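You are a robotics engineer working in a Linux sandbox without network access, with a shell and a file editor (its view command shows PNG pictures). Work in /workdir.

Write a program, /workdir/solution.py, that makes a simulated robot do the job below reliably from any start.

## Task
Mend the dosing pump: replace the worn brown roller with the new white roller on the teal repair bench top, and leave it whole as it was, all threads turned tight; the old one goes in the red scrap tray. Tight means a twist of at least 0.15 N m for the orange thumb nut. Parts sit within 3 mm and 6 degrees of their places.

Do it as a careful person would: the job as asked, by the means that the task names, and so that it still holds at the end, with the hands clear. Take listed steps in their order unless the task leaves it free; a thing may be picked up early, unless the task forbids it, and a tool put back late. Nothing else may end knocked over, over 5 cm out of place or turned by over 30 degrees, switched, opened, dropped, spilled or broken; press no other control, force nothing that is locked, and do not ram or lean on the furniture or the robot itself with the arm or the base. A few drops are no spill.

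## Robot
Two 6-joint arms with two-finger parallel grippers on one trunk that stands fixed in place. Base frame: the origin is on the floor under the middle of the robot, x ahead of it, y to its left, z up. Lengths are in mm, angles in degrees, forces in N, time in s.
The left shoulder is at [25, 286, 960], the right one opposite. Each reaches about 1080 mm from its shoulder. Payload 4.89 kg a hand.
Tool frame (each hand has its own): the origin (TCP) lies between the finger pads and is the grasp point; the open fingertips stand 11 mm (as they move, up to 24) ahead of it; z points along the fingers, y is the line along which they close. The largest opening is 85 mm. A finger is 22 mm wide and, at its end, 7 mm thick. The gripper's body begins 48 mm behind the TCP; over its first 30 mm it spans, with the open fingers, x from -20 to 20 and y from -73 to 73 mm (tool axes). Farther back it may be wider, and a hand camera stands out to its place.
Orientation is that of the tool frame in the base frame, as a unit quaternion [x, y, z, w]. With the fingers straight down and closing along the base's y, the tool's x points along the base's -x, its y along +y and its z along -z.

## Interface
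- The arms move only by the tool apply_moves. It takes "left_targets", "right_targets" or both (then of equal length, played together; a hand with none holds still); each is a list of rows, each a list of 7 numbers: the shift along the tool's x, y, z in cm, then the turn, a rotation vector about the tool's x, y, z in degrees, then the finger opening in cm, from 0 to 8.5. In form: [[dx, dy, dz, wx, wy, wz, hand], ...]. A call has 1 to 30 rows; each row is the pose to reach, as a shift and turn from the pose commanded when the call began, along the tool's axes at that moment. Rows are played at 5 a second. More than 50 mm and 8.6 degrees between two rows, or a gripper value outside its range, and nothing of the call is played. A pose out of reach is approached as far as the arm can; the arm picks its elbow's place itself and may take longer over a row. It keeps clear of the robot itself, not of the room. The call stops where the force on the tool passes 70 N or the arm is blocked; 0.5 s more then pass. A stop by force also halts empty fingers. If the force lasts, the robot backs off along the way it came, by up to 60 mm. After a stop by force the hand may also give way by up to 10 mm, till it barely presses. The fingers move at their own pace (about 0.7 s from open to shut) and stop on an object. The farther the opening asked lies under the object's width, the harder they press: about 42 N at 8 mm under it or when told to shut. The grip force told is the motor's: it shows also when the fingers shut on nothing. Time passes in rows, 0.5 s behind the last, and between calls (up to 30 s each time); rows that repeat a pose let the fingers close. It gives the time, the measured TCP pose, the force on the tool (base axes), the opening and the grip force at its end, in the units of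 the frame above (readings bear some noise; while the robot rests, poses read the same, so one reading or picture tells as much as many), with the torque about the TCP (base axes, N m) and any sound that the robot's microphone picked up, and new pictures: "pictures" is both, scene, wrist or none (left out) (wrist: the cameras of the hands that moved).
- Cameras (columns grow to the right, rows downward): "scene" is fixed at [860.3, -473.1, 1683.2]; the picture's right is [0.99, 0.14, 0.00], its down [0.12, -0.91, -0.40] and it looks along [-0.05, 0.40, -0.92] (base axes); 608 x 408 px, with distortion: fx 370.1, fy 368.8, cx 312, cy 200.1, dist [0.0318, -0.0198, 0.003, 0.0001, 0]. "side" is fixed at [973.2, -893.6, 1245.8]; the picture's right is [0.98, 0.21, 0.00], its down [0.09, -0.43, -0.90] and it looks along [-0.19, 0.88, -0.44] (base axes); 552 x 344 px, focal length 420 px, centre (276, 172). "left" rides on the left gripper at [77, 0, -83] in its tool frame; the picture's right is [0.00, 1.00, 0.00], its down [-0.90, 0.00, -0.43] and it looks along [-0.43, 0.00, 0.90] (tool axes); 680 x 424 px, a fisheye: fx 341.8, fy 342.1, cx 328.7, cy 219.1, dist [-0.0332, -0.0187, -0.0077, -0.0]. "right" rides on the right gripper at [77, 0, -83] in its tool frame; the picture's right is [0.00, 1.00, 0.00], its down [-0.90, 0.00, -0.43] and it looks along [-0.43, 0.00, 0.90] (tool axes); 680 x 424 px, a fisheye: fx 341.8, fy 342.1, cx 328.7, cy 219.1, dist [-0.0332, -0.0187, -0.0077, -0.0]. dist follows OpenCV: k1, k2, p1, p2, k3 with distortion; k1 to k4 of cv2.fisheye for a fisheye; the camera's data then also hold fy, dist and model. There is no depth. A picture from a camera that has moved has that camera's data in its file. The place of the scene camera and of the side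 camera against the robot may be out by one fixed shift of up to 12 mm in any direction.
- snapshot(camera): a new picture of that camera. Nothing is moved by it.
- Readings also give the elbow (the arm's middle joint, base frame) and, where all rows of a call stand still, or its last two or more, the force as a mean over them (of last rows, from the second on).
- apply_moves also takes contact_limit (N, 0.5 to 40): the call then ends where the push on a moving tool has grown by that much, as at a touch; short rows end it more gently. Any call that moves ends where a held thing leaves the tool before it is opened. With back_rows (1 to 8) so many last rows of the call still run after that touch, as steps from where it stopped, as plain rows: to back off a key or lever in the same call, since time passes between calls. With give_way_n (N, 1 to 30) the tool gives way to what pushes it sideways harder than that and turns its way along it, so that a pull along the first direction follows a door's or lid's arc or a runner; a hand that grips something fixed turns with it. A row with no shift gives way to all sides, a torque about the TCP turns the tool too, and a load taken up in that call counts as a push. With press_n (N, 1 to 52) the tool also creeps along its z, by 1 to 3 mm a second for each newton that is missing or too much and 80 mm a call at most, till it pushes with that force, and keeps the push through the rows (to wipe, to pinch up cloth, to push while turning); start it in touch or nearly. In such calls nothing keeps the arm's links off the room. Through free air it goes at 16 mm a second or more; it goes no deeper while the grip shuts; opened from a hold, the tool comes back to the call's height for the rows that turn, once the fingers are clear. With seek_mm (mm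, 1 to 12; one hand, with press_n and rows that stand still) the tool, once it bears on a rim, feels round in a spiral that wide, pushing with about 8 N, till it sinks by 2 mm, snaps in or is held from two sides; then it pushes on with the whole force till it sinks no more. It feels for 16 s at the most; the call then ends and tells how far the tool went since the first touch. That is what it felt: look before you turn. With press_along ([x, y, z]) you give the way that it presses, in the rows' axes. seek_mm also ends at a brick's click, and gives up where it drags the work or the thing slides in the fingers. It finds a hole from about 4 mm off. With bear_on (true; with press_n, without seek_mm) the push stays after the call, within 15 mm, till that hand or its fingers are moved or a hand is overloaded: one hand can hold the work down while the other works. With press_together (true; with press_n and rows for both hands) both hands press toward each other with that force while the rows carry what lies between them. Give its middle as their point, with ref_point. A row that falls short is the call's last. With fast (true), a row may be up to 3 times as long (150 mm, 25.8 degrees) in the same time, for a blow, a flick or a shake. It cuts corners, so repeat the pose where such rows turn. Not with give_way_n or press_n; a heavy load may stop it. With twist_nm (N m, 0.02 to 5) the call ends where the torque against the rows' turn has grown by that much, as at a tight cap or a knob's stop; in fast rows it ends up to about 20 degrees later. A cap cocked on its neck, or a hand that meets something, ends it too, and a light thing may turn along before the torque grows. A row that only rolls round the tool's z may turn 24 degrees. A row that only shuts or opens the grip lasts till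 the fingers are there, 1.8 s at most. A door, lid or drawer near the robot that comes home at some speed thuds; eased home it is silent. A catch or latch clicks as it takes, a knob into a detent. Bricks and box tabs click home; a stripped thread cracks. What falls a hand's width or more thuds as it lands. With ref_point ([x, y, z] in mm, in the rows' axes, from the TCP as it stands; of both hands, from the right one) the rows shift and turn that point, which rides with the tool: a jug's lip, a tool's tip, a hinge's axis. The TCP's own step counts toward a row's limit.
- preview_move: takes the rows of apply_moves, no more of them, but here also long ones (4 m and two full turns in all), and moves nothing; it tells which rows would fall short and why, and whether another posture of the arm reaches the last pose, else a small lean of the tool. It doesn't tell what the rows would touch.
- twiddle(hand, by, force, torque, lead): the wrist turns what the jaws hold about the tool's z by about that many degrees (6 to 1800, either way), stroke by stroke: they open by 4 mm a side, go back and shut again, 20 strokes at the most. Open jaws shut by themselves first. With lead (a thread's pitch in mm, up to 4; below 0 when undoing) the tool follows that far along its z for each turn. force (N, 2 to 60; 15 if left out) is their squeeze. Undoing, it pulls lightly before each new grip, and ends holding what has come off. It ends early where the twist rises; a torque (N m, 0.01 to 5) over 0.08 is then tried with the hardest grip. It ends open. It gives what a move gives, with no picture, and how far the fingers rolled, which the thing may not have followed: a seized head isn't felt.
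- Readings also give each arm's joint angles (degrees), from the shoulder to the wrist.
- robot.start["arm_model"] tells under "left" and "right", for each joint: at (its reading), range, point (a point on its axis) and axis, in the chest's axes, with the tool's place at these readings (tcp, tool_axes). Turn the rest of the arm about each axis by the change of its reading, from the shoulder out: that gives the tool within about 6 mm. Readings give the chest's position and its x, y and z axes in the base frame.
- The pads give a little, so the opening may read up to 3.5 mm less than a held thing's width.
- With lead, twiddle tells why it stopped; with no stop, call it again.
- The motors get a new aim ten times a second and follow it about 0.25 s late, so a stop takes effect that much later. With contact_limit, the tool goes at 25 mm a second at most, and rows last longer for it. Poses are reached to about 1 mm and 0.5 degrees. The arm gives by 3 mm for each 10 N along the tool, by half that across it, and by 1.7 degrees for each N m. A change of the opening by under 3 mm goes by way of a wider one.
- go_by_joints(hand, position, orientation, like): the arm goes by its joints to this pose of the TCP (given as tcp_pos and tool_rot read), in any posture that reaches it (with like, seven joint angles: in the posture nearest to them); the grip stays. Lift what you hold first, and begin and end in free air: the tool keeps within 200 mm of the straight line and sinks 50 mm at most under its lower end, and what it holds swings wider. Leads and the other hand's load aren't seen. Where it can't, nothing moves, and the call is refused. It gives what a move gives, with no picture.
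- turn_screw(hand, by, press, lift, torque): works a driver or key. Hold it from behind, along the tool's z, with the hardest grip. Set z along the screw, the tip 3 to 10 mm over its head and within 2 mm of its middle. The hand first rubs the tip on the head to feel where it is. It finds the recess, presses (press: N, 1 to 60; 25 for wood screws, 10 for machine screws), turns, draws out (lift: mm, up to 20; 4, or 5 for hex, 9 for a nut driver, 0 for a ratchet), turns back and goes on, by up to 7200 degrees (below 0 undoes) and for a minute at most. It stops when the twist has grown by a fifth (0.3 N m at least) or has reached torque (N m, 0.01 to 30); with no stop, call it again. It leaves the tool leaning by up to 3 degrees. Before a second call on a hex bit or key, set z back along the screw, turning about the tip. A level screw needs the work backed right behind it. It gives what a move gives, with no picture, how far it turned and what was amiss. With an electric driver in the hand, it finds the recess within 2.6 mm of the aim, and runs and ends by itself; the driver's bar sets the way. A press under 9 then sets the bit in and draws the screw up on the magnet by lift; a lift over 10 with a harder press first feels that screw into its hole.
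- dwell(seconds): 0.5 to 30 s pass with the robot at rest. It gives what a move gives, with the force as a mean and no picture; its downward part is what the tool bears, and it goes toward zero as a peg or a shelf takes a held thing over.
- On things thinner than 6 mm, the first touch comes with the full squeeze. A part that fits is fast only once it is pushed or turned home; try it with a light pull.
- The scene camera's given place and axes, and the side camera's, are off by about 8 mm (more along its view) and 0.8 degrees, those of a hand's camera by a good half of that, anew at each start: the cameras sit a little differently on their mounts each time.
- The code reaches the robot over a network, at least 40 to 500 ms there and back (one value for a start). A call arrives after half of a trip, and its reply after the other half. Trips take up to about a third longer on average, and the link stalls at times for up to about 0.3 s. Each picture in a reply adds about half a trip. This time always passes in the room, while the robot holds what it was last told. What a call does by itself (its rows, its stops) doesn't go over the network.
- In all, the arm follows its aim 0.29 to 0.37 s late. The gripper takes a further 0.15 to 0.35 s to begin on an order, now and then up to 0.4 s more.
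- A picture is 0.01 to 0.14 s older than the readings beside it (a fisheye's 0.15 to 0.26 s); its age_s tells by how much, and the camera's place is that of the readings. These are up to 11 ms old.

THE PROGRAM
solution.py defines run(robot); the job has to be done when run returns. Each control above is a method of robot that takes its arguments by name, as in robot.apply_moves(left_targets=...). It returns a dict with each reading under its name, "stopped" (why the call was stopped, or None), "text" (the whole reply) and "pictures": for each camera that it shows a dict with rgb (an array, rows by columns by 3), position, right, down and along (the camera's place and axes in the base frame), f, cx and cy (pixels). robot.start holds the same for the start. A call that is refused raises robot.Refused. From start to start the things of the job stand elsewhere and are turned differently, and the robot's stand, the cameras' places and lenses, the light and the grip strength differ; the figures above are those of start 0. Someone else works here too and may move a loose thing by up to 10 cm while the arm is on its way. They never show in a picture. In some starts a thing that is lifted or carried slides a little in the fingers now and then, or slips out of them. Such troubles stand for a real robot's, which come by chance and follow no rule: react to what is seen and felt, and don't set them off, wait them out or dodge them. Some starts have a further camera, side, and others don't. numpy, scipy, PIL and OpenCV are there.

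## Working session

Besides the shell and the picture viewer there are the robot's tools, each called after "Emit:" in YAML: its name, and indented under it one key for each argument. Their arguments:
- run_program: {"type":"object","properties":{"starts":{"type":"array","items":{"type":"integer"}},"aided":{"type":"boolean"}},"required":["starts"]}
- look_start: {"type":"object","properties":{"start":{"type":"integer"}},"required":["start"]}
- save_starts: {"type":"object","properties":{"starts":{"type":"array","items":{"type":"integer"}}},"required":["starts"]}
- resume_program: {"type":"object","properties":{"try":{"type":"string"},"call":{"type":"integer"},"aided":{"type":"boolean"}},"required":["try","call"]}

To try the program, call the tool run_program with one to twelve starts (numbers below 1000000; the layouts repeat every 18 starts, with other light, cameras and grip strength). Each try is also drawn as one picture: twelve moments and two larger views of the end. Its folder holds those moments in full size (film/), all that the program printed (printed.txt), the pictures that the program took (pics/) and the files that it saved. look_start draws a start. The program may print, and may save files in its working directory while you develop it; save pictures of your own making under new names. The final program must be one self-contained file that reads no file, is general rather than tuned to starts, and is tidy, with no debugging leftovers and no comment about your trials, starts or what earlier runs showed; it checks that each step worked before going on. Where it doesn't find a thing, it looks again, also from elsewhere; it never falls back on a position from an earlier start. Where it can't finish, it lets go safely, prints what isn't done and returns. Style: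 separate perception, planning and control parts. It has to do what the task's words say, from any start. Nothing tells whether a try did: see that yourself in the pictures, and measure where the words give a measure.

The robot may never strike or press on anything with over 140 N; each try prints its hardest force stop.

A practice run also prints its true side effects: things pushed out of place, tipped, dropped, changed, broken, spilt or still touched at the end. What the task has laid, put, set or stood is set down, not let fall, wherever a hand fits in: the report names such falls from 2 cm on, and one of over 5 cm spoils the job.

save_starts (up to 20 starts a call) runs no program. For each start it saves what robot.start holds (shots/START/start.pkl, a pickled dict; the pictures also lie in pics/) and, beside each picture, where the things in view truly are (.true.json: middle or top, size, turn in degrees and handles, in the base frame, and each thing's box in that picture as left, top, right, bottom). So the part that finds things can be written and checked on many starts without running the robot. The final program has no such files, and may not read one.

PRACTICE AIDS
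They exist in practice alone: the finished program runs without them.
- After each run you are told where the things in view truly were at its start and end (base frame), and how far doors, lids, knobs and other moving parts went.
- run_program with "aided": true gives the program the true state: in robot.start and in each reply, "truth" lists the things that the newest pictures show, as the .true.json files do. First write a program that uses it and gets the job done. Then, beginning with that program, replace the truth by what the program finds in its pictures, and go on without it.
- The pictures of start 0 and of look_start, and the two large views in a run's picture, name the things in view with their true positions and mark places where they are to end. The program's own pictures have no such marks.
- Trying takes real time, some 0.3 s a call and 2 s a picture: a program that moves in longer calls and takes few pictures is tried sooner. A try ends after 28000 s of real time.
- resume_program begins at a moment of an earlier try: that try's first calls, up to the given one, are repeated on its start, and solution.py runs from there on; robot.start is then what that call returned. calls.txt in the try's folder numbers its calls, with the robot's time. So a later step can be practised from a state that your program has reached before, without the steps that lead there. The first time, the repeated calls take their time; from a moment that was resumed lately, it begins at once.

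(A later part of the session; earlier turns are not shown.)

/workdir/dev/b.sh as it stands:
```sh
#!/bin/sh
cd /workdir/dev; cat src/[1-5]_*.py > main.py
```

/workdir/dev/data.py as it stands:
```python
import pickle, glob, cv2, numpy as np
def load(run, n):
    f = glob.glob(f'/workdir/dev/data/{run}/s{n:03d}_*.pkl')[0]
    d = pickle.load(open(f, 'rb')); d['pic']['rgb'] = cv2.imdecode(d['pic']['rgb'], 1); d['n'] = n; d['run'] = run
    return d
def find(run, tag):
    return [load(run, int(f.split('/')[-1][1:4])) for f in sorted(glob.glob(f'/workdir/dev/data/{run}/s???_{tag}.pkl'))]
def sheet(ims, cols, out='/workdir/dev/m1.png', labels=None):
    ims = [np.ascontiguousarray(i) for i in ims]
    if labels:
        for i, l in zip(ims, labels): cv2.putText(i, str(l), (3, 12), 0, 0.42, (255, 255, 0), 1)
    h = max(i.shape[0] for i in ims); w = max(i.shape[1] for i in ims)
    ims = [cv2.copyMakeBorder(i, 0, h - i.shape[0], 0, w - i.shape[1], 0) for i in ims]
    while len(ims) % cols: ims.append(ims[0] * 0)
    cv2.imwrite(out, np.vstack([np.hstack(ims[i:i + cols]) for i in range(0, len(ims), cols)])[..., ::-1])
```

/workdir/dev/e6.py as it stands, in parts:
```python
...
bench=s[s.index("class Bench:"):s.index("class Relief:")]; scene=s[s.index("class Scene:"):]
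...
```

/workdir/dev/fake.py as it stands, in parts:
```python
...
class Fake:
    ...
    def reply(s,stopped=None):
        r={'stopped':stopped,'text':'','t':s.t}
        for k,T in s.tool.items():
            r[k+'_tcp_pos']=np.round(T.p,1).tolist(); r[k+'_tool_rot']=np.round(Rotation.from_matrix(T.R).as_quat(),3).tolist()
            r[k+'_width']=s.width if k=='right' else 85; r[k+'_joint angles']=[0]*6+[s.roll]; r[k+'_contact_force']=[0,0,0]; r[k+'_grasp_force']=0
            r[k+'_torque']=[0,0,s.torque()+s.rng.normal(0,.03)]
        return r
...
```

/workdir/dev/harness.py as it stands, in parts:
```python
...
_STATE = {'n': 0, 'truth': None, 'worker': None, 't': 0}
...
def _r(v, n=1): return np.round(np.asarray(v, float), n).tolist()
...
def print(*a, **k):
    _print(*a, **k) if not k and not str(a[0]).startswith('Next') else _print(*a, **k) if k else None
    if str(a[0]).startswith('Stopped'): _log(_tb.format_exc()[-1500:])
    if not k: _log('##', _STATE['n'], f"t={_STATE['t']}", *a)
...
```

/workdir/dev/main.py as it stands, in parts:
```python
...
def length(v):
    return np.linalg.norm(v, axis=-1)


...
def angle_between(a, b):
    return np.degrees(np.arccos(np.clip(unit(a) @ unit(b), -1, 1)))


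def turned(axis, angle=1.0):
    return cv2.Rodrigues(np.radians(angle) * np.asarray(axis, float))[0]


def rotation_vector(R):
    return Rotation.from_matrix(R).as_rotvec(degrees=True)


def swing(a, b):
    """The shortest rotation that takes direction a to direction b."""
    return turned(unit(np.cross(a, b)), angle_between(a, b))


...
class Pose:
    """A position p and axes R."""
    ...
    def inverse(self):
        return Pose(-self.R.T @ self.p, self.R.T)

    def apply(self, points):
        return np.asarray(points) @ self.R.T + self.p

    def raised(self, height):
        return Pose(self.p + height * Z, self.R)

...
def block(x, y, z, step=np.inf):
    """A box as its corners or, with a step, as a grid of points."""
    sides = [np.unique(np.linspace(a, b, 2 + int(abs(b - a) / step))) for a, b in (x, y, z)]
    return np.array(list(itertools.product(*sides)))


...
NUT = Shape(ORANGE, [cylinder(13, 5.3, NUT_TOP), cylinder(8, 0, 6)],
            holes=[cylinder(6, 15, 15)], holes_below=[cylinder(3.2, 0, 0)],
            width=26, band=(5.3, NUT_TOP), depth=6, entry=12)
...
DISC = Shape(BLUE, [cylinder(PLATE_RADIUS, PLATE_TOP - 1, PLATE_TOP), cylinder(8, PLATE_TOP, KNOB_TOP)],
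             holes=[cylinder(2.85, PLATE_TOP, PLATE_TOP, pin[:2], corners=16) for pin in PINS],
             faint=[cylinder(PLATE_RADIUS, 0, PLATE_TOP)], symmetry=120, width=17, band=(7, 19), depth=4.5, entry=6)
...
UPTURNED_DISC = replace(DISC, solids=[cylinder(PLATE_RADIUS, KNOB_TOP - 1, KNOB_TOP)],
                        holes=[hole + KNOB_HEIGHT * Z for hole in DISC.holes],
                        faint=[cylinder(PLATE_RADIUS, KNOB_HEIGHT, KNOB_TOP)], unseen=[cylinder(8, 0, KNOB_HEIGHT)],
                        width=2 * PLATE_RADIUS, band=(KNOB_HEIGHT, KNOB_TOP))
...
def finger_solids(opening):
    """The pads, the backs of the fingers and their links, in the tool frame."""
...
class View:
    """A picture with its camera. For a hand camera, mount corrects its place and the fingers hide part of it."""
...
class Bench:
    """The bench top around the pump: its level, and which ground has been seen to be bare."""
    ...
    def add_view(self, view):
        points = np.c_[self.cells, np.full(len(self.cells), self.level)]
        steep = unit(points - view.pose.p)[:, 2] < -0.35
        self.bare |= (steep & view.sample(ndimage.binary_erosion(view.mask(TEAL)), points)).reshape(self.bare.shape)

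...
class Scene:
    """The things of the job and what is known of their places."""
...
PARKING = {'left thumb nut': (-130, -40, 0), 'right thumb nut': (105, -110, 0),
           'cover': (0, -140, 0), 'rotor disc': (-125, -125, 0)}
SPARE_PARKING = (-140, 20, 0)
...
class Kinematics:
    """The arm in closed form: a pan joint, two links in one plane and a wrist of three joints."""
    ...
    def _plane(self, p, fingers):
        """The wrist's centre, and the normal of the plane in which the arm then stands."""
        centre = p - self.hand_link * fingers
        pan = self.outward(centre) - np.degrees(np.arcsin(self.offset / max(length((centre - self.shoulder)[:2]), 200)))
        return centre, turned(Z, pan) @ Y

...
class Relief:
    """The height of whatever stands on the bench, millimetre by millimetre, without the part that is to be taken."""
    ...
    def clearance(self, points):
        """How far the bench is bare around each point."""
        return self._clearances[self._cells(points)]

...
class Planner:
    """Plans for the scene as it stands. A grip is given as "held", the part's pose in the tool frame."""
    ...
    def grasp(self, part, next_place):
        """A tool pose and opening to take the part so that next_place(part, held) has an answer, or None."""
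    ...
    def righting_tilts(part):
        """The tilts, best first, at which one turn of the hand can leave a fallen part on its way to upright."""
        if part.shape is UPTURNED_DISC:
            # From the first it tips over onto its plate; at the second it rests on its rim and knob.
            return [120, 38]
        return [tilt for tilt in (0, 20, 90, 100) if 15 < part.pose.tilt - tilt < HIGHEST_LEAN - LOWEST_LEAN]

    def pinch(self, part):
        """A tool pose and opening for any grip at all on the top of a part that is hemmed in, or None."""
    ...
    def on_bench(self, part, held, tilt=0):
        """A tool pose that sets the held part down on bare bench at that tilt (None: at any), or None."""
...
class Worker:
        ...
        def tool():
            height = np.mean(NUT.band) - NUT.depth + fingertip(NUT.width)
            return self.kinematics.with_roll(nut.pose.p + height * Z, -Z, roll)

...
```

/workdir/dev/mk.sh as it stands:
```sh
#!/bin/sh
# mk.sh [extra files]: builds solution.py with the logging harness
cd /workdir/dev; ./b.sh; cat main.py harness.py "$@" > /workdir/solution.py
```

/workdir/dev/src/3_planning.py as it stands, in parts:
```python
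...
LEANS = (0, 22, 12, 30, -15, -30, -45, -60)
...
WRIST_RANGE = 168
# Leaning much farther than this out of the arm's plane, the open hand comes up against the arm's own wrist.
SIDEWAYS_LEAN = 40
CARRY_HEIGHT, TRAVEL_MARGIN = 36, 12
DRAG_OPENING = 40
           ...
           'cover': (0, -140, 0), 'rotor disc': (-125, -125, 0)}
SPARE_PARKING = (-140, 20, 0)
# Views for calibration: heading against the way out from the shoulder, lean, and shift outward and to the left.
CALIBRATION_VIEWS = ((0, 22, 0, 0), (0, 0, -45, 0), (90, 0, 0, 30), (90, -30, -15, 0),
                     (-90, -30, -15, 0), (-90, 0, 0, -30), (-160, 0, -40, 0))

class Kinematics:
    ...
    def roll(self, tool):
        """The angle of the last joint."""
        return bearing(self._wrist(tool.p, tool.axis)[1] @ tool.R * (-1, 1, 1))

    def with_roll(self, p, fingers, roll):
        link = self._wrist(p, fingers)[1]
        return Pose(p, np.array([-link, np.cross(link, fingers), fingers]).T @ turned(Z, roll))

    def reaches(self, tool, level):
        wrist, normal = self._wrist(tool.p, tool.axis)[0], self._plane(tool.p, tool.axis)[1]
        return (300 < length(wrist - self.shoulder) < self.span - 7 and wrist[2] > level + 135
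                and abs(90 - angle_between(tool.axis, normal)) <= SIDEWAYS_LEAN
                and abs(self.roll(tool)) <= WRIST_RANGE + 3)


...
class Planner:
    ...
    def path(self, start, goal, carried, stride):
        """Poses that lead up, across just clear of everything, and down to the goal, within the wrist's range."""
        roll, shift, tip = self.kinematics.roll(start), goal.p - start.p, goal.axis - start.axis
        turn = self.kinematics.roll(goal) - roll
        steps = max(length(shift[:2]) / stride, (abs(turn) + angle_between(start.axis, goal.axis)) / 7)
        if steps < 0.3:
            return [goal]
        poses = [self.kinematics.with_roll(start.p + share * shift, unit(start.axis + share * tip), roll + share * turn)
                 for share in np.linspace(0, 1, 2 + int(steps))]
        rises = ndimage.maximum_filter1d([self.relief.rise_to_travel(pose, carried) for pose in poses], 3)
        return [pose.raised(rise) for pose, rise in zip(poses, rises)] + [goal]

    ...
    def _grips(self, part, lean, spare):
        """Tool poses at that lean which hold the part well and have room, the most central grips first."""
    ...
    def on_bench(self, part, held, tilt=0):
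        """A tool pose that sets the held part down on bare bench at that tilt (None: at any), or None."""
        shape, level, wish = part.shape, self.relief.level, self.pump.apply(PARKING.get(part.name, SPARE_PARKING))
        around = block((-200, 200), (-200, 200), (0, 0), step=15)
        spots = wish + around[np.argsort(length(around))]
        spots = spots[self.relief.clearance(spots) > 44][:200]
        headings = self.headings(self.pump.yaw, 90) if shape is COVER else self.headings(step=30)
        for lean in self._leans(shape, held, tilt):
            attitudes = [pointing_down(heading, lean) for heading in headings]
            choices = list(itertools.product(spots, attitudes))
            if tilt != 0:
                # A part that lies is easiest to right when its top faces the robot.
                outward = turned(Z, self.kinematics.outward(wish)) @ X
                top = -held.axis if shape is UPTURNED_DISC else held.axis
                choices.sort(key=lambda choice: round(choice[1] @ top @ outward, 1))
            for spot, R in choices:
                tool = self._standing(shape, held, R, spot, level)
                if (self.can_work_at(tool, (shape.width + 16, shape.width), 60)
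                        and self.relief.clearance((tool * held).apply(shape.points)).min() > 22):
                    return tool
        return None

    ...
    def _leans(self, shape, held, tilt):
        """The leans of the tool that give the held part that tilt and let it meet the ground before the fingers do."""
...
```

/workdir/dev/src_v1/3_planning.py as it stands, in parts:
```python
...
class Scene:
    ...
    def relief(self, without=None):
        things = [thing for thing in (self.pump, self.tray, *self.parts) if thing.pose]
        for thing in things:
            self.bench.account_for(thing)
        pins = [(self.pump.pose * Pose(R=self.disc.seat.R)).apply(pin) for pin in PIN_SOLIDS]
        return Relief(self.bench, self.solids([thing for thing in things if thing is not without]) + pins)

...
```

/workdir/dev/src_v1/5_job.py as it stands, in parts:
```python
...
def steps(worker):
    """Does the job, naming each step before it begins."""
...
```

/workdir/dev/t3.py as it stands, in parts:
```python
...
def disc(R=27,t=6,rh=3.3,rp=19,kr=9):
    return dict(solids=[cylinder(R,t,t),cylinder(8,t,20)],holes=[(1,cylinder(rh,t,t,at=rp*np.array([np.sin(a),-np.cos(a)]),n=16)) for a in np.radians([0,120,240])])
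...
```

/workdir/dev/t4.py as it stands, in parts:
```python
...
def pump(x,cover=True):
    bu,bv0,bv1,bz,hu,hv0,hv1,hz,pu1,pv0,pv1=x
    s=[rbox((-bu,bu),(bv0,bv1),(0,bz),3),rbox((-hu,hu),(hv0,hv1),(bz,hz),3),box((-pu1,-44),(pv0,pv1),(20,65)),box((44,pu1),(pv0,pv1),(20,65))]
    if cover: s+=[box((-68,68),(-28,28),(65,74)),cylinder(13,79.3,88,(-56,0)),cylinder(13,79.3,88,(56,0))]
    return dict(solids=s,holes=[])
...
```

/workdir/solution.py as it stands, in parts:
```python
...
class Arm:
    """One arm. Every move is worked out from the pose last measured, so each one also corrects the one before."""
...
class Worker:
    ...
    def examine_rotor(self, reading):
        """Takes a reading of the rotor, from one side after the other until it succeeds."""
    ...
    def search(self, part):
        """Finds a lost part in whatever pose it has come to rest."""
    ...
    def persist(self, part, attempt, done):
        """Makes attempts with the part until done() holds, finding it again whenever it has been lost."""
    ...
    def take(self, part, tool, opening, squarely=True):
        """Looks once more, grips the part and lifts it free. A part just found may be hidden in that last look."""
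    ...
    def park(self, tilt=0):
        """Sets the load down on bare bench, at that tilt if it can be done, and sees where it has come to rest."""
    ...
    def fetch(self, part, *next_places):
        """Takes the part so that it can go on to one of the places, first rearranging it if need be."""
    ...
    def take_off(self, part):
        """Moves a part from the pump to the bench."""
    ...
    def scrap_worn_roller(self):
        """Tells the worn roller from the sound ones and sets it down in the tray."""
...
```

```bash
cd /workdir/dev && nproc; grep -l "Planner(" *.py | tr '\n' ' '; head -c 1500 y9.py
```

```text
2
main.py main_v3.py main_v4.py main_v5.py main_v6.py main_v7.py solution_final_v5.py w5.py w7.py from data import *; from main import *
import os, re
for run in ('r14_34','r18_1031','r19_43','r21_47','r21_48'):
    log=open(f'data/{run}/log.txt').read(); L=[]; out=[]
    for f in sorted(glob.glob(f'data/{run}/s*_right.pkl'))[:50]:
        n=int(f.split('/')[-1][1:4]); d=pickle.load(open(f,'rb')); pic=d['pic']
        p=np.array(eval(re.search(rf'\n{n-1} t=.*?-> (\[.*?\])',log).group(1)))
        L.append((Pose(p),Pose(pic['position'],Rotation.from_matrix(np.array([pic['right'],pic['down'],pic['along']]).T).as_matrix())))
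        if len(L) in (1,3,8,14,40): out.append(reading_bias(L).round(2).tolist())
    print(run,out)
```

```bash
cd /workdir/dev && cat > q1.py <<'EOF'
"""Offline: can fallen parts be righted, with and without the sideways limit? Also the worst sideways lean on paths."""
import pickle, sys, time, collections, main
from main import *
main.SIDEWAYS_LEAN = float(sys.argv[1])
st = pickle.load(open('/workdir/shots/0/start.pkl', 'rb')); k = Kinematics(st, 'right')
P = Pose([886, -151, 740], turned(Z, -45))
def scene():
    s = Scene(P); s.tray.pose = Pose([1056, -278, 740], turned(Z, -45))
    loc = P.inverse().apply(np.c_[s.bench.cells, np.full(len(s.bench.cells), 740)])
    s.bench.bare[:] = ((loc[:, 1] < 170) & (loc[:, 1] > -260) & (abs(loc[:, 0]) < 420)).reshape(s.bench.bare.shape)
    for part in (*s.nuts, s.cover, s.disc):
        part.mounted = False; part.pose = P * Pose(PARKING[part.name])
    s.new_roller.pose = P * Pose((-200, 0, 0)); s.new_roller.seat = s.rollers[0].seat
    s.rollers[0].mounted = False; s.rollers[0].pose = s.tray.pose.raised(4)
    return s
side = lambda t: 90 - angle_between(t.axis, k._plane(t.p, t.axis)[1])
rng = np.random.default_rng(1); tally = collections.Counter(); worst = 0
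for trial in range(int(sys.argv[2])):
    s = scene(); kind = ('roller', 'nut90', 'nut180', 'nut60', 'disc142', 'upturned')[trial % 6]
    part = {'r': s.new_roller, 'n': s.nuts[0]}.get(kind[0], s.disc)
    tilt = dict(roller=90, nut90=90, nut180=180, nut60=47, disc142=142, upturned=0)[kind]
    if kind == 'upturned': part.shape = UPTURNED_DISC
    rel = Relief(s, part)
    while True:
        R = turned(Z, rng.uniform(0, 360)) @ turned(X, tilt)
        pose = Pose(P.apply((rng.uniform(-220, 160), rng.uniform(-190, 40), 0)), R)
        pose = pose.raised(740 - pose.apply(part.shape.points)[:, 2].min())
        if rel.clearance(pose.apply(part.shape.points)).min() > 1: break
    part.pose = pose; steps = []
    for _ in range(5):
        pl = Planner(k, s, part)
        g = pl.grasp(part, pl.on_seat)
        if g: steps.append('seat'); break
        for t in pl.righting_tilts(part):
            g = pl.grasp(part, partial(pl.on_bench, tilt=t))
            if g: break
        if not g: t, g = None, pl.pinch(part)
        if not g: steps.append('FAIL'); break
        held = g[0].inverse() * part.pose; tool = pl.on_bench(part, held, t)
        if tool is None: steps.append('NOROOM'); break
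        path = pl.path(g[0], tool, finger_solids(26), 22)
        worst = max(worst, *(abs(side(x)) for x in path))
        part.pose = tool * held; steps.append(t)
        if part.shape is UPTURNED_DISC and t == 120: part.shape = DISC; part.pose = Pose([*part.pose.p[:2], 740])
        elif part.shape is UPTURNED_DISC and t == 38: part.shape = DISC; part.pose = part.pose * Pose(20 * Z, turned(X, 180))
        elif t in (0, 20) or (part.shape is DISC and t in (90, 100)): part.pose = Pose([*part.pose.p[:2], 740])
    tally[kind, tuple(steps)] += 1
for key in sorted(tally, key=str): print(key, tally[key])
print('worst sideways lean on a path', round(worst, 1))
EOF
(timeout 560 python3 q1.py 40 120 > q1a.log 2>&1 &) ; timeout 560 python3 q1.py 90 120 > q1b.log 2>&1; sleep 15; cat q1a.log; echo; cat q1b.log
```

```text
('disc142', (None, None, None, None, None)) 20
('nut180', (100, 20, 'seat')) 1
('nut180', (90, 0, 'seat')) 5
('nut180', (None, 90, 0, 'seat')) 12
('nut180', (None, 90, 20, 'seat')) 2
('nut60', ('seat',)) 2
('nut60', (0, 'seat')) 12
('nut60', (20, 'seat')) 1
('nut60', (None, 'seat')) 2
('nut60', (None, 0, 'seat')) 3
('nut90', (0, 'seat')) 8
('nut90', (20, 'seat')) 5
('nut90', (None, 0, 'seat')) 7
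('roller', ('seat',)) 2
('roller', (0, 'seat')) 7
('roller', (20, 'seat')) 5
('roller', (None, 0, 'seat')) 4
('roller', (None, 20, 'seat')) 2
('upturned', (38, None, None, None, None)) 20
worst sideways lean on a path 59.3
```

```bash
cd /workdir/dev && pkill -f q1.py; python3 - <<'EOF'
p='src/3_planning.py'; s=open(p).read()
old=s[s.index("        roll, shift, tip = self.kinematics.roll(start)"):s.index("        rises = ndimage.maximum_filter1d")]
new='''        begin, end = (np.r_[pose.p, rotation_vector(swing(-Z, pose.axis)), self.kinematics.roll(pose)]
                      for pose in (start, goal))
        change = end - begin
        steps = max(length(change[:2]) / stride, (abs(change[6]) + length(change[3:6])) / 7)
        if steps < 0.3:
            return [goal]
        poses = [self.kinematics.with_roll(state[:3], turned(state[3:6]) @ -Z, state[6])
                 for state in np.linspace(begin, end, 2 + int(steps))]
'''
s=s.replace(old,new); open(p,'w').write(s)
s=open('q1.py').read()
s=s.replace("disc142=142","disc142=38").replace("if kind == 'upturned': part.shape","if kind in ('upturned', 'disc142'): part.shape")
s=s.replace("        elif part.shape is UPTURNED_DISC and t == 38: part.shape = DISC; part.pose = part.pose * Pose(20 * Z, turned(X, 180))\n","")
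s=s.replace("    tally[kind, tuple(steps)] += 1\n","    tally[kind, tuple(steps)] += 1; slow.append(time.process_time() - t0)\n").replace("    s = scene(); kind","    t0 = time.process_time(); s = scene(); kind").replace("worst = 0\n","worst = 0; slow = []\n")
s+="print('cpu s', np.percentile(slow, [50, 90, 100]).round(1))\n"
open('q1.py','w').write(s)
EOF
./b.sh; sed -n 330,345p src/2_perception.py
(timeout 560 python3 q1.py 40 120 > q1a.log 2>&1 &) ; timeout 560 python3 q1.py 90 120 > q1b.log 2>&1; sleep 10; cat q1a.log; echo; cat q1b.log
```

```text
def knob_contrast(disc, views):
    """How sharply the shade changes where the knob's rim should show, in the view that best faces the disc."""
    view = min(views, key=lambda view: angle_between(disc.axis, view.pose.p - disc.p))
    rings = [view.sample(view.rgb[..., 2], disc.apply(cylinder(radius, KNOB_TOP, KNOB_TOP))) for radius in range(4, 13)]
    return np.median(np.abs(np.diff(rings, 2, axis=0)).max(0) / np.maximum(np.mean(rings, 0), 1))


def which_way_up(disc, views):
    """The disc's shape and pose. From above, its outline is the same either way up, but its underside is plain."""
    if disc.tilt > 110:
        return UPTURNED_DISC, disc * Pose(KNOB_TOP * Z, turned(Y, 180))
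    if disc.tilt < 60 and knob_contrast(disc, views) < 0.04:
        return UPTURNED_DISC, disc * Pose(-KNOB_HEIGHT * Z)
    return DISC, disc



('disc142', (120, 'seat')) 16
('disc142', (38, 120, 'seat')) 2
('disc142', (None, 120, 'seat')) 2
('nut180', (100, 20, 'seat')) 1
('nut180', (90, 0, 'seat')) 6
('nut180', (None, 90, 0, 'seat')) 11
('nut180', (None, 90, 20, 'seat')) 2
('nut60', ('seat',)) 3
('nut60', (0, 'seat')) 12
('nut60', (20, 'seat')) 2
('nut60', (None, 'seat')) 2
('nut60', (None, 0, 'seat')) 1
('nut90', (0, 'seat')) 7
('nut90', (20, 'seat')) 5
('nut90', (None, 0, 'seat')) 8
('roller', ('seat',)) 2
('roller', (0, 'seat')) 8
('roller', (20, 'seat')) 6
('roller', (None, 0, 'seat')) 2
('roller', (None, 20, 'seat')) 2
('upturned', (38, 120, 'seat')) 20
worst sideways lean on a path 58.0
cpu s [ 1.2  8.1 16.7]
```

```bash
cd /workdir/dev && while pgrep -f "q1.py 40" >/dev/null; do sleep 5; done; echo "limit 40:"; cat q1a.log
```

```text
limit 40:
```

```bash
cd /workdir/dev && sed -i 's/; slow.append(time.process_time() - t0)/; slow.append(time.process_time() - t0); print(trial, kind, steps, round(slow[-1], 1), file=sys.stderr, flush=True)/' q1.py && (OMP_NUM_THREADS=1 timeout 100 python3 q1.py 90 120 2> q1b.err >/dev/null &); OMP_NUM_THREADS=1 timeout 100 python3 q1.py 40 120 2> q1a.err; paste q1a.err q1b.err | head -40 | column -t -s$'\t'
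```

```text
bash: column: command not found
```

```bash
cd /workdir/dev && paste q1a.err q1b.err | head -40
```

```text
0 roller [0, 'seat'] 2.0	0 roller [0, 'seat'] 1.9
1 nut90 [0, 'seat'] 1.2	1 nut90 [0, 'seat'] 1.2
2 nut180 [None, None, None, None, None] 49.4	2 nut180 [None, 90, 0, 'seat'] 17.8
3 nut60 [0, 'seat'] 0.8	3 nut60 [0, 'seat'] 0.7
4 disc142 [120, 'seat'] 0.9	4 disc142 [120, 'seat'] 0.9
5 upturned [38, 120, 'seat'] 1.8	5 upturned [38, 120, 'seat'] 1.6
6 roller [20, 'seat'] 1.5	6 roller [20, 'seat'] 1.5
7 nut90 [0, 'seat'] 0.9	7 nut90 [0, 'seat'] 0.9
	8 nut180 [None, 90, 0, 'seat'] 17.6
	9 nut60 [0, 'seat'] 0.8
	10 disc142 [120, 'seat'] 0.9
	11 upturned [38, 120, 'seat'] 3.0
	12 roller [0, 'seat'] 1.2
	13 nut90 [0, 'seat'] 1.0
	14 nut180 [None, 90, 0, 'seat'] 17.7
	15 nut60 [0, 'seat'] 0.8
	16 disc142 [120, 'seat'] 0.9
	17 upturned [38, 120, 'seat'] 1.3
	18 roller [None, 20, 'seat'] 2.2
	19 nut90 [0, 'seat'] 1.0
	20 nut180 [None, 90, 0, 'seat'] 19.4
	21 nut60 [0, 'seat'] 0.8
	22 disc142 [120, 'seat'] 0.9
```

```bash
cd /workdir/dev && python3 - <<'EOF'
p='src/3_planning.py'; s=open(p).read()
s=s.replace('''# Leaning much farther than this out of the arm's plane, the open hand comes up against the arm's own wrist.
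SIDEWAYS_LEAN = 40
''','''# How far the fingers may point out of the arm's plane. Much farther right, the open hand meets the arm's own wrist.
RIGHTWARD_LEAN, LEFTWARD_LEAN = 40, 61
''')
s=s.replace("and abs(90 - angle_between(tool.axis, normal)) <= SIDEWAYS_LEAN","and -RIGHTWARD_LEAN <= 90 - angle_between(tool.axis, normal) <= LEFTWARD_LEAN")
open(p,'w').write(s)
s=open('q1.py').read()
s=s.replace("main.SIDEWAYS_LEAN = float(sys.argv[1])","main.RIGHTWARD_LEAN = float(sys.argv[1])").replace("(abs(side(x)) for x in path)","(-side(x) for x in path)").replace("steps.append(t)\n","steps.append(t); print('    grip', round(side(g[0])), round(angle_between(g[0].axis, -Z)), 'put', round(side(tool)), round(angle_between(tool.axis, -Z)), P.inverse().apply(tool.p).round(), file=sys.stderr)\n")
open('q1.py','w').write(s)
EOF
./b.sh; OMP_NUM_THREADS=1 timeout 120 python3 q1.py 40 24 2>&1
```

```text
    grip 28 30 put 58 60 [-177.  -31.   24.]
0 roller [0, 'seat'] 1.9
    grip -22 30 put 57 60 [-159.  -58.   23.]
1 nut90 [0, 'seat'] 1.2
    grip 0 0 put 0 0 [-120.  -40.   26.]
    grip 0 0 put 0 0 [-120.  -40.   26.]
    grip 0 0 put 0 0 [-120.  -40.   26.]
    grip 0 0 put 0 0 [-120.  -40.   26.]
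    grip 0 0 put 0 0 [-120.  -40.   26.]
2 nut180 [None, None, None, None, None] 49.1
    grip 0 0 put 44 47 [-136.  -47.   27.]
3 nut60 [0, 'seat'] 0.7
    grip 22 22 put -2 60 [-168. -171.   33.]
4 disc142 [120, 'seat'] 0.9
    grip 0 0 put -16 38 [-125. -101.   31.]
    grip 13 22 put -2 60 [-168. -171.   33.]
5 upturned [38, 120, 'seat'] 1.8
    grip -8 12 put 56 58 [-175.  -11.   24.]
6 roller [20, 'seat'] 1.4
    grip -3 30 put 57 60 [-159.  -58.   23.]
7 nut90 [0, 'seat'] 0.9
    grip 0 0 put 0 0 [-120.  -40.   26.]
    grip 0 0 put 0 0 [-120.  -40.   26.]
    grip 0 0 put 0 0 [-120.  -40.   26.]
    grip 0 0 put 0 0 [-120.  -40.   26.]
    grip 0 0 put 0 0 [-120.  -40.   26.]
8 nut180 [None, None, None, None, None] 46.4
    grip 0 0 put 44 47 [-136.  -47.   27.]
9 nut60 [0, 'seat'] 0.8
    grip -18 22 put -2 60 [-168. -171.   33.]
10 disc142 [120, 'seat'] 0.9
    grip 0 0 put -16 38 [-125. -101.   31.]
    grip 13 22 put -2 60 [-168. -171.   33.]
11 upturned [38, 120, 'seat'] 2.7
    grip 5 30 put 58 60 [-177.  -31.   24.]
12 roller [0, 'seat'] 1.1
    grip -20 30 put 57 60 [-159.  -58.   23.]
13 nut90 [0, 'seat'] 1.0
```

```bash
cd /workdir/dev && sed -i "s/\[trial % 6\]/[int(sys.argv[3]) if len(sys.argv) > 3 else trial % 6]/" q1.py && OMP_NUM_THREADS=1 timeout 120 python3 q1.py 90 5 2 2>&1; cat > q2.py <<'EOF'
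exec(open('q1.py').read().split("rng = ")[0].replace("float(sys.argv[1])","40"))
s=scene(); part=s.nuts[0]
for loc in ((-130,-40),(-160,-70),(-190,-100),(-190,-170),(-220,-130),(-130,-190)):
    s.disc.pose=None
    part.pose=P*Pose((*loc,14),turned(X,180)); pl=Planner(k,s,part)
    print(loc, round(length((part.pose.p-k.shoulder)[:2])))
    for lean in LEANS:
        g=list(itertools.islice(pl._grips(part,lean,16),3))
        print('   ',lean,[(round(side(t)),[pl._leans(NUT,t.inverse()*part.pose,x) for x in (90,100)]) for t in g])
EOF
python3 q2.py | head -30
```

```text
    grip 0 0 put 0 0 [-120.  -40.   26.]
    grip -57 60 put 5 30 [-289.  -15.   28.]
    grip -7 30 put -57 60 [-133.  -32.   23.]
0 nut180 [None, 90, 0, 'seat'] 17.4
    grip -48 60 put 5 30 [-289.  -15.   28.]
    grip -7 30 put -57 60 [-133.  -32.   23.]
1 nut180 [90, 0, 'seat'] 8.0
    grip 0 0 put 0 0 [-120.  -40.   26.]
    grip -57 60 put 5 30 [-289.  -15.   28.]
    grip -7 30 put -57 60 [-133.  -32.   23.]
2 nut180 [None, 90, 0, 'seat'] 16.8
    grip 0 0 put 0 0 [-120.  -40.   26.]
    grip -57 60 put 5 30 [-289.  -15.   28.]
    grip -7 30 put -57 60 [-133.  -32.   23.]
3 nut180 [None, 90, 0, 'seat'] 16.1
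    grip 0 0 put 0 0 [-120.  -40.   26.]
    grip -57 60 put 5 30 [-289.  -15.   28.]
    grip -7 30 put -57 60 [-133.  -32.   23.]
4 nut180 [None, 90, 0, 'seat'] 17.2
('nut180', (90, 0, 'seat')) 1
('nut180', (None, 90, 0, 'seat')) 4
worst sideways lean on a path 56.6
cpu s [16.8 17.3 17.4]
(-130, -40) 780
    0 [(0, [[], []]), (0, [[], []]), (0, [[], []])]
    22 [(12, [[], []])]
    12 [(6, [[], []]), (6, [[], []])]
    30 [(17, [[], []])]
    -15 [(0, [[], []])]
    -30 [(-23, [[], []])]
    -45 [(-39, [[], []]), (-39, [[], []])]
    -60 []
(-160, -70) 742
    0 [(0, [[], []]), (0, [[], []]), (0, [[], []])]
    22 [(12, [[], []])]
    12 [(6, [[], []]), (6, [[], []])]
    30 [(16, [[], []])]
    -15 [(-7, [[], []])]
    -30 [(-12, [[], []])]
    -45 [(-32, [[], []]), (-32, [[], []])]
    -60 [(60, [[], [np.float64(20.0)]]), (60, [[np.float64(30.0)], [np.float64(20.0)]])]
(-190, -100) 704
    0 [(0, [[], []]), (0, [[], []]), (0, [[], []])]
    22 [(11, [[], []])]
    12 [(6, [[], []]), (6, [[], []])]
    30 [(16, [[], []])]
    -15 [(-6, [[], []])]
    -30 [(-12, [[], []])]
    -45 [(-16, [[], []]), (-15, [[], []])]
    -60 [(40, [[], [np.float64(20.0)]]), (40, [[np.float64(30.0)], [np.float64(20.0)]])]
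(-190, -170) 638
    0 [(0, [[], []]), (0, [[], []]), (0, [[], []])]
    22 [(-12, [[], []])]
```

```bash
cd /workdir/dev && cat > q3.py <<'EOF'
import pickle, glob
from main import *
P = Pose([886, -151, 740], turned(Z, -45))
def bare(run, n=14):
    b=Bench(P)
    for f in sorted(glob.glob(f'/workdir/runs/{run}/s*.pkl'))[:n]:
        d=pickle.load(open(f,'rb')); pic=d['pic']; pic['rgb']=cv2.imdecode(pic['rgb'],1)
        b.add_view(View(pic))
    return b
if __name__=='__main__':
    ims=[]; maps=[]
    for run in ('030_start4012','030_start4015','030_start4018','030_start4021'):
        b=bare(run); maps.append(b.bare); im=cv2.resize(np.uint8(b.bare)*160,(650,650),interpolation=cv2.INTER_NEAREST); im=cv2.cvtColor(im,cv2.COLOR_GRAY2BGR)
        px=lambda p: tuple(int(v) for v in (p[:2]-b.corner)/2)
        for name,q in [*PARKING.items(),('s',SPARE_PARKING)]: cv2.circle(im,px(P.apply(q)),7,(0,255,0),-1)
        cv2.circle(im,px(P.apply((-210,-100,0))),7,(0,0,255),-1); cv2.circle(im,px(P.p),7,(255,0,0),-1)
        cv2.circle(im,px(np.array([60,-420])),350,(0,255,255),1)
        ims.append(im[::-1])
    pickle.dump(maps,open('bare.pkl','wb'))
    cv2.imwrite('m1.png',cv2.resize(np.vstack([np.hstack(ims[:2]),np.hstack(ims[2:])]),(900,900)))
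EOF
python3 q3.py
```

```text
(no output)
```

View /workdir/dev/m1.png

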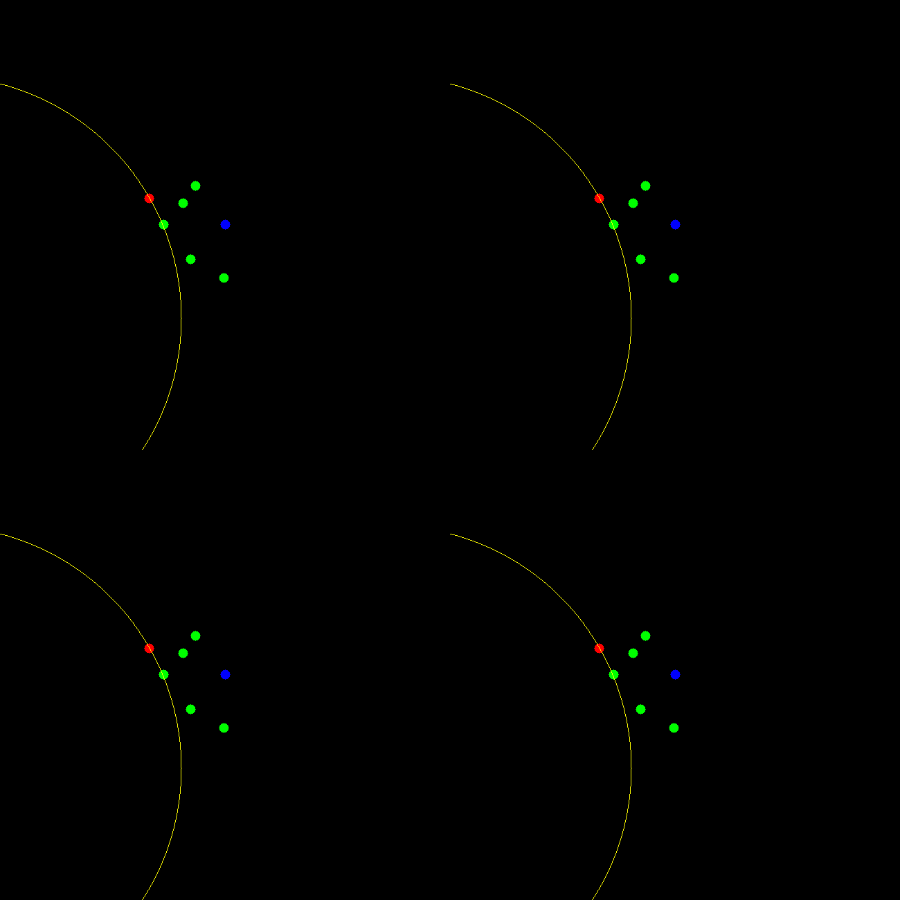

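```bash
cd /workdir/dev && sed -i "s/('030_start4012','030_start4015','030_start4018','030_start4021')/('034_start5009','034_start5010','033_start5006','032_start5016')/" q3.py && python3 q3.py
```

```text
(no output)
```

View /workdir/dev/m1.png

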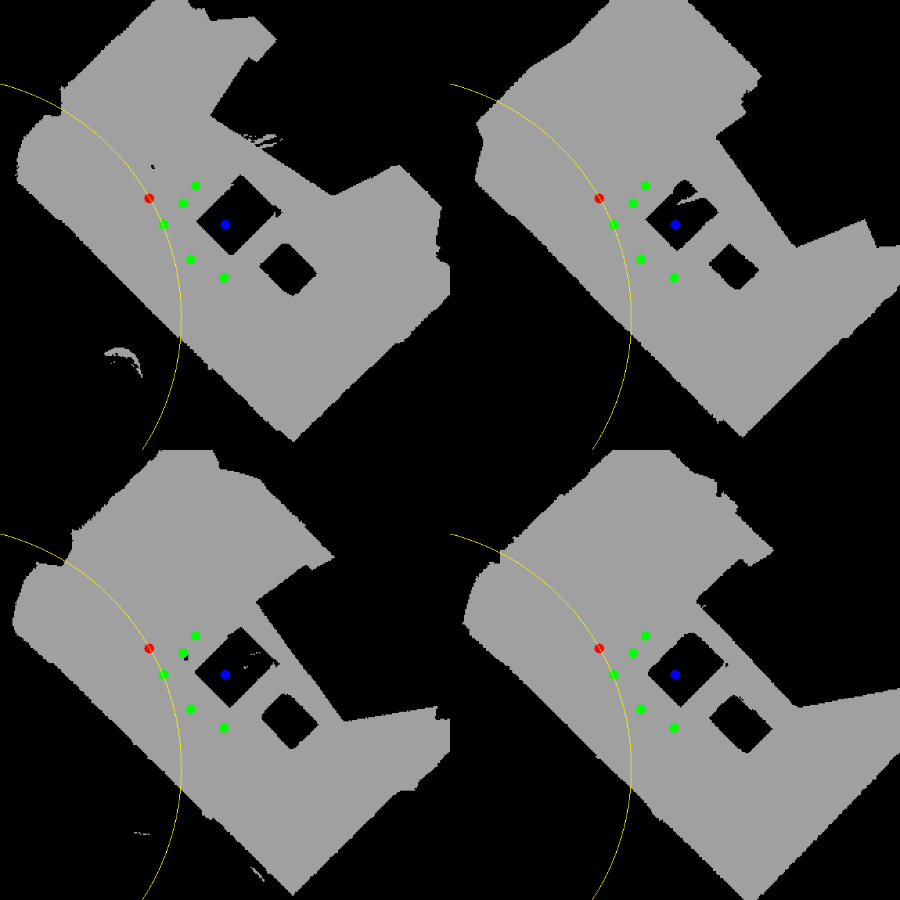

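```bash
cd /workdir/dev && python3 - <<'EOF'
p='src/3_planning.py'; s=open(p).read()
s=s.replace('''SPARE_PARKING = (-140, 20, 0)
''','''SPARE_PARKING = (-140, 20, 0)
# Fallen parts are turned over farther out in the open, where the hand can lean far over.
RIGHTING_PLACE = (-205, -130, 0)
''')
old=s[s.index("        shape, level, wish = part.shape, self.relief.level"):s.index("        around = block((-200, 200)")]
new='''        shape, level, leans = part.shape, self.relief.level, self._leans(part.shape, held, tilt)
        righting = tilt != 0 or min(leans, default=0) < -RIGHTWARD_LEAN
        wish = self.pump.apply(RIGHTING_PLACE if righting else PARKING.get(part.name, SPARE_PARKING))
'''
s=s.replace(old,new).replace('''        for lean in self._leans(shape, held, tilt):
            attitudes =''','''        for lean in leans:
            attitudes =''')
open(p,'w').write(s)
s=open('q1.py').read()
s=s.replace("    for part in (*s.nuts, s.cover, s.disc):","    s.bench.bare[:] = MAPS[rng.integers(4)]\n    for part in (*s.nuts, s.cover, s.disc):").replace("def scene():","MAPS = pickle.load(open('bare.pkl', 'rb'))\ndef scene():").replace("'n': s.nuts[0]","'n': s.nuts[rng.integers(2)]").replace("default_rng(1)","default_rng(int(sys.argv[2]))")
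s=s.replace("P * Pose((-200, 0, 0))","Pose([(680, 11, 740), (841, 35, 740), (714, -9, 740), (690, -50, 740)][rng.integers(4)])")
open('q1.py','w').write(s)
EOF
./b.sh; export OMP_NUM_THREADS=1; timeout 560 python3 q1.py 40 120 > q1a.log 2> q1a.err & timeout 560 python3 q1.py 40 121 > q1b.log 2> q1b.err; wait; echo A; cat q1a.log; echo B; cat q1b.log
```

```text
A
('disc142', (120, 'seat')) 13
('disc142', (38, 120, 'seat')) 5
('disc142', (None, 120, 'seat')) 2
('nut180', (90, 0, 'seat')) 11
('nut180', (None, 90, 0, 'seat')) 9
('nut60', ('seat',)) 8
('nut60', (0, 'seat')) 11
('nut60', (20, 'seat')) 1
('nut90', (0, 'seat')) 10
('nut90', (20, 'seat')) 4
('nut90', (None, 0, 'seat')) 6
('roller', ('seat',)) 1
('roller', (0, 'seat')) 13
('roller', (20, 'seat')) 1
('roller', (None, 0, 'seat')) 5
('upturned', (38, 120, 'seat')) 20
worst sideways lean on a path 37.6
cpu s [ 1.1  6.9 18.1]
B
('disc142', (120, 'seat')) 16
('disc142', (38, 120, 'seat')) 3
('disc142', (None, 120, 'seat')) 1
('nut180', (90, 0, 'seat')) 11
('nut180', (None, 90, 0, 'seat')) 9
('nut60', ('seat',)) 3
('nut60', (0, 'seat')) 14
('nut60', (20, 'seat')) 2
('nut60', (None, 0, 'seat')) 1
('nut90', (0, 'seat')) 11
('nut90', (20, 'seat')) 4
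('nut90', (None, 0, 'seat')) 5
('roller', (0, 'seat')) 17
('roller', (None, 0, 'seat')) 4
('upturned', (38, 120, 'seat')) 20
worst sideways lean on a path 39.5
cpu s [ 1.2  7.  17.3]
```

```bash
cd /workdir/dev && cat mode_NR.py | head -30; cat > mode_R.py <<'EOF'

_J6 = [90, 90]
_note0 = Arm._note
def _note1(self, reply):
    if self.side == 'right':
        j = reply['right_joint angles'][5]; _J6[:] = min(_J6[0], j), max(_J6[1], j)
    return _note0(self, reply)
Arm._note = _note1
def _upset(w, part, tilt, place=None):
    global RIGHTING_PLACE
    keep = RIGHTING_PLACE
    try:
        RIGHTING_PLACE = place or keep
        planner = w.planner(without=part)
        g = planner.grasp(part, partial(planner.on_bench, tilt=tilt))
        if not g: print('no set-up', part.name, tilt); return False
        w.take(part, *g); w.park(tilt); return True
    except Setback as e:
        print('set-up failed', e); w.load is None and part.pose is None and w.search(part)
    finally: RIGHTING_PLACE = keep
def _right(w, part):
    print('--', part.name, 'tilt', round(part.pose.tilt), 'upturned' * (part.shape is UPTURNED_DISC), _r(w.scene.pump.pose.inverse().apply(part.middle), 0)); n = _STATE['n']
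    done = []
    def attempt():
        if w.load is None: w.fetch(part, Planner.on_seat)
        w.park(); done.append(1)
    w.persist(part, attempt, lambda: done and part.pose.tilt < 5)
    print('   upright after', _STATE['n'] - n, 'calls; J6', _J6)
def _drillR(w):
    s = w.scene; rng = np.random.default_rng(int(abs(sum(w.robot.start['right_tcp_pos'])) * 10))
    s.new_roller.seat = s.rollers[0].seat
    w.take_off(s.disc); _upset(w, s.disc, 95); _right(w, s.disc)
    w.scrap_worn_roller()
    for k in range(4):
        nut = s.nuts[(k + 1) % 2]
        if _upset(w, nut, 90) and (_upset(w, nut, 180) or _upset(w, nut, 165)): _upset(w, nut, None, PARKING[nut.name])
        _right(w, nut)
        if _time.time() - _T0 > 1500: break
        _upset(w, s.new_roller, 90) and _upset(w, s.new_roller, None, (rng.uniform(-150, 150), -100, 0)); _right(w, s.new_roller)
        if _time.time() - _T0 > 1500: break
STEPS = STEPS[:4] + (('rotor', lambda w: w.examine_rotor(w.scene.measure_rotor)), ('drill', _drillR))
EOF
./mk.sh drill2.py mode_R.py; python3 -c "import ast;ast.parse(open('/workdir/solution.py').read())"
```

```text
def _nut_cycles(w):
    for k in range(8):
        part = w.scene.nuts[k % 2]
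        def attempt():
            if w.load is None: w.fetch(part, Planner.on_seat)
            w.insert(); w.release(spare=9); w.scene.mount(part, THREAD_LENGTH)
        _DR['armed'] = True; w.persist(part, attempt, lambda: part.mounted)
        _DR['armed'] = True; w.take_off(part)
        if _time.time() - _T0 > _BUDGET: break
def _roller_cycles(w):
    w.take_off(w.scene.cover); w.take_off_disc(); w.examine_rotor(w.scene.identify_worn_roller)
    _drill(lambda w: w.scene.worn_roller, 8)(w)
def _pick(w):
    (_nut_cycles if _NUTS(w.robot.start['pictures']['scene']['position']) else _roller_cycles)(w)
STEPS = STEPS[:3] + (('drill', _pick),)
_BUDGET = 2100
_NUTS = lambda p: any(length(np.array(p) - q) < 0.5 for q in [[756.4, -388.3, 1723.9], [418.4, -82.9, 1758.4]] )
_print0 = print
def print(*a, **k):
    if str(a[0]).startswith(('Trying', 'LANDED')): _log('##', _STATE['n'], *a)
    else: _print0(*a, **k)
```

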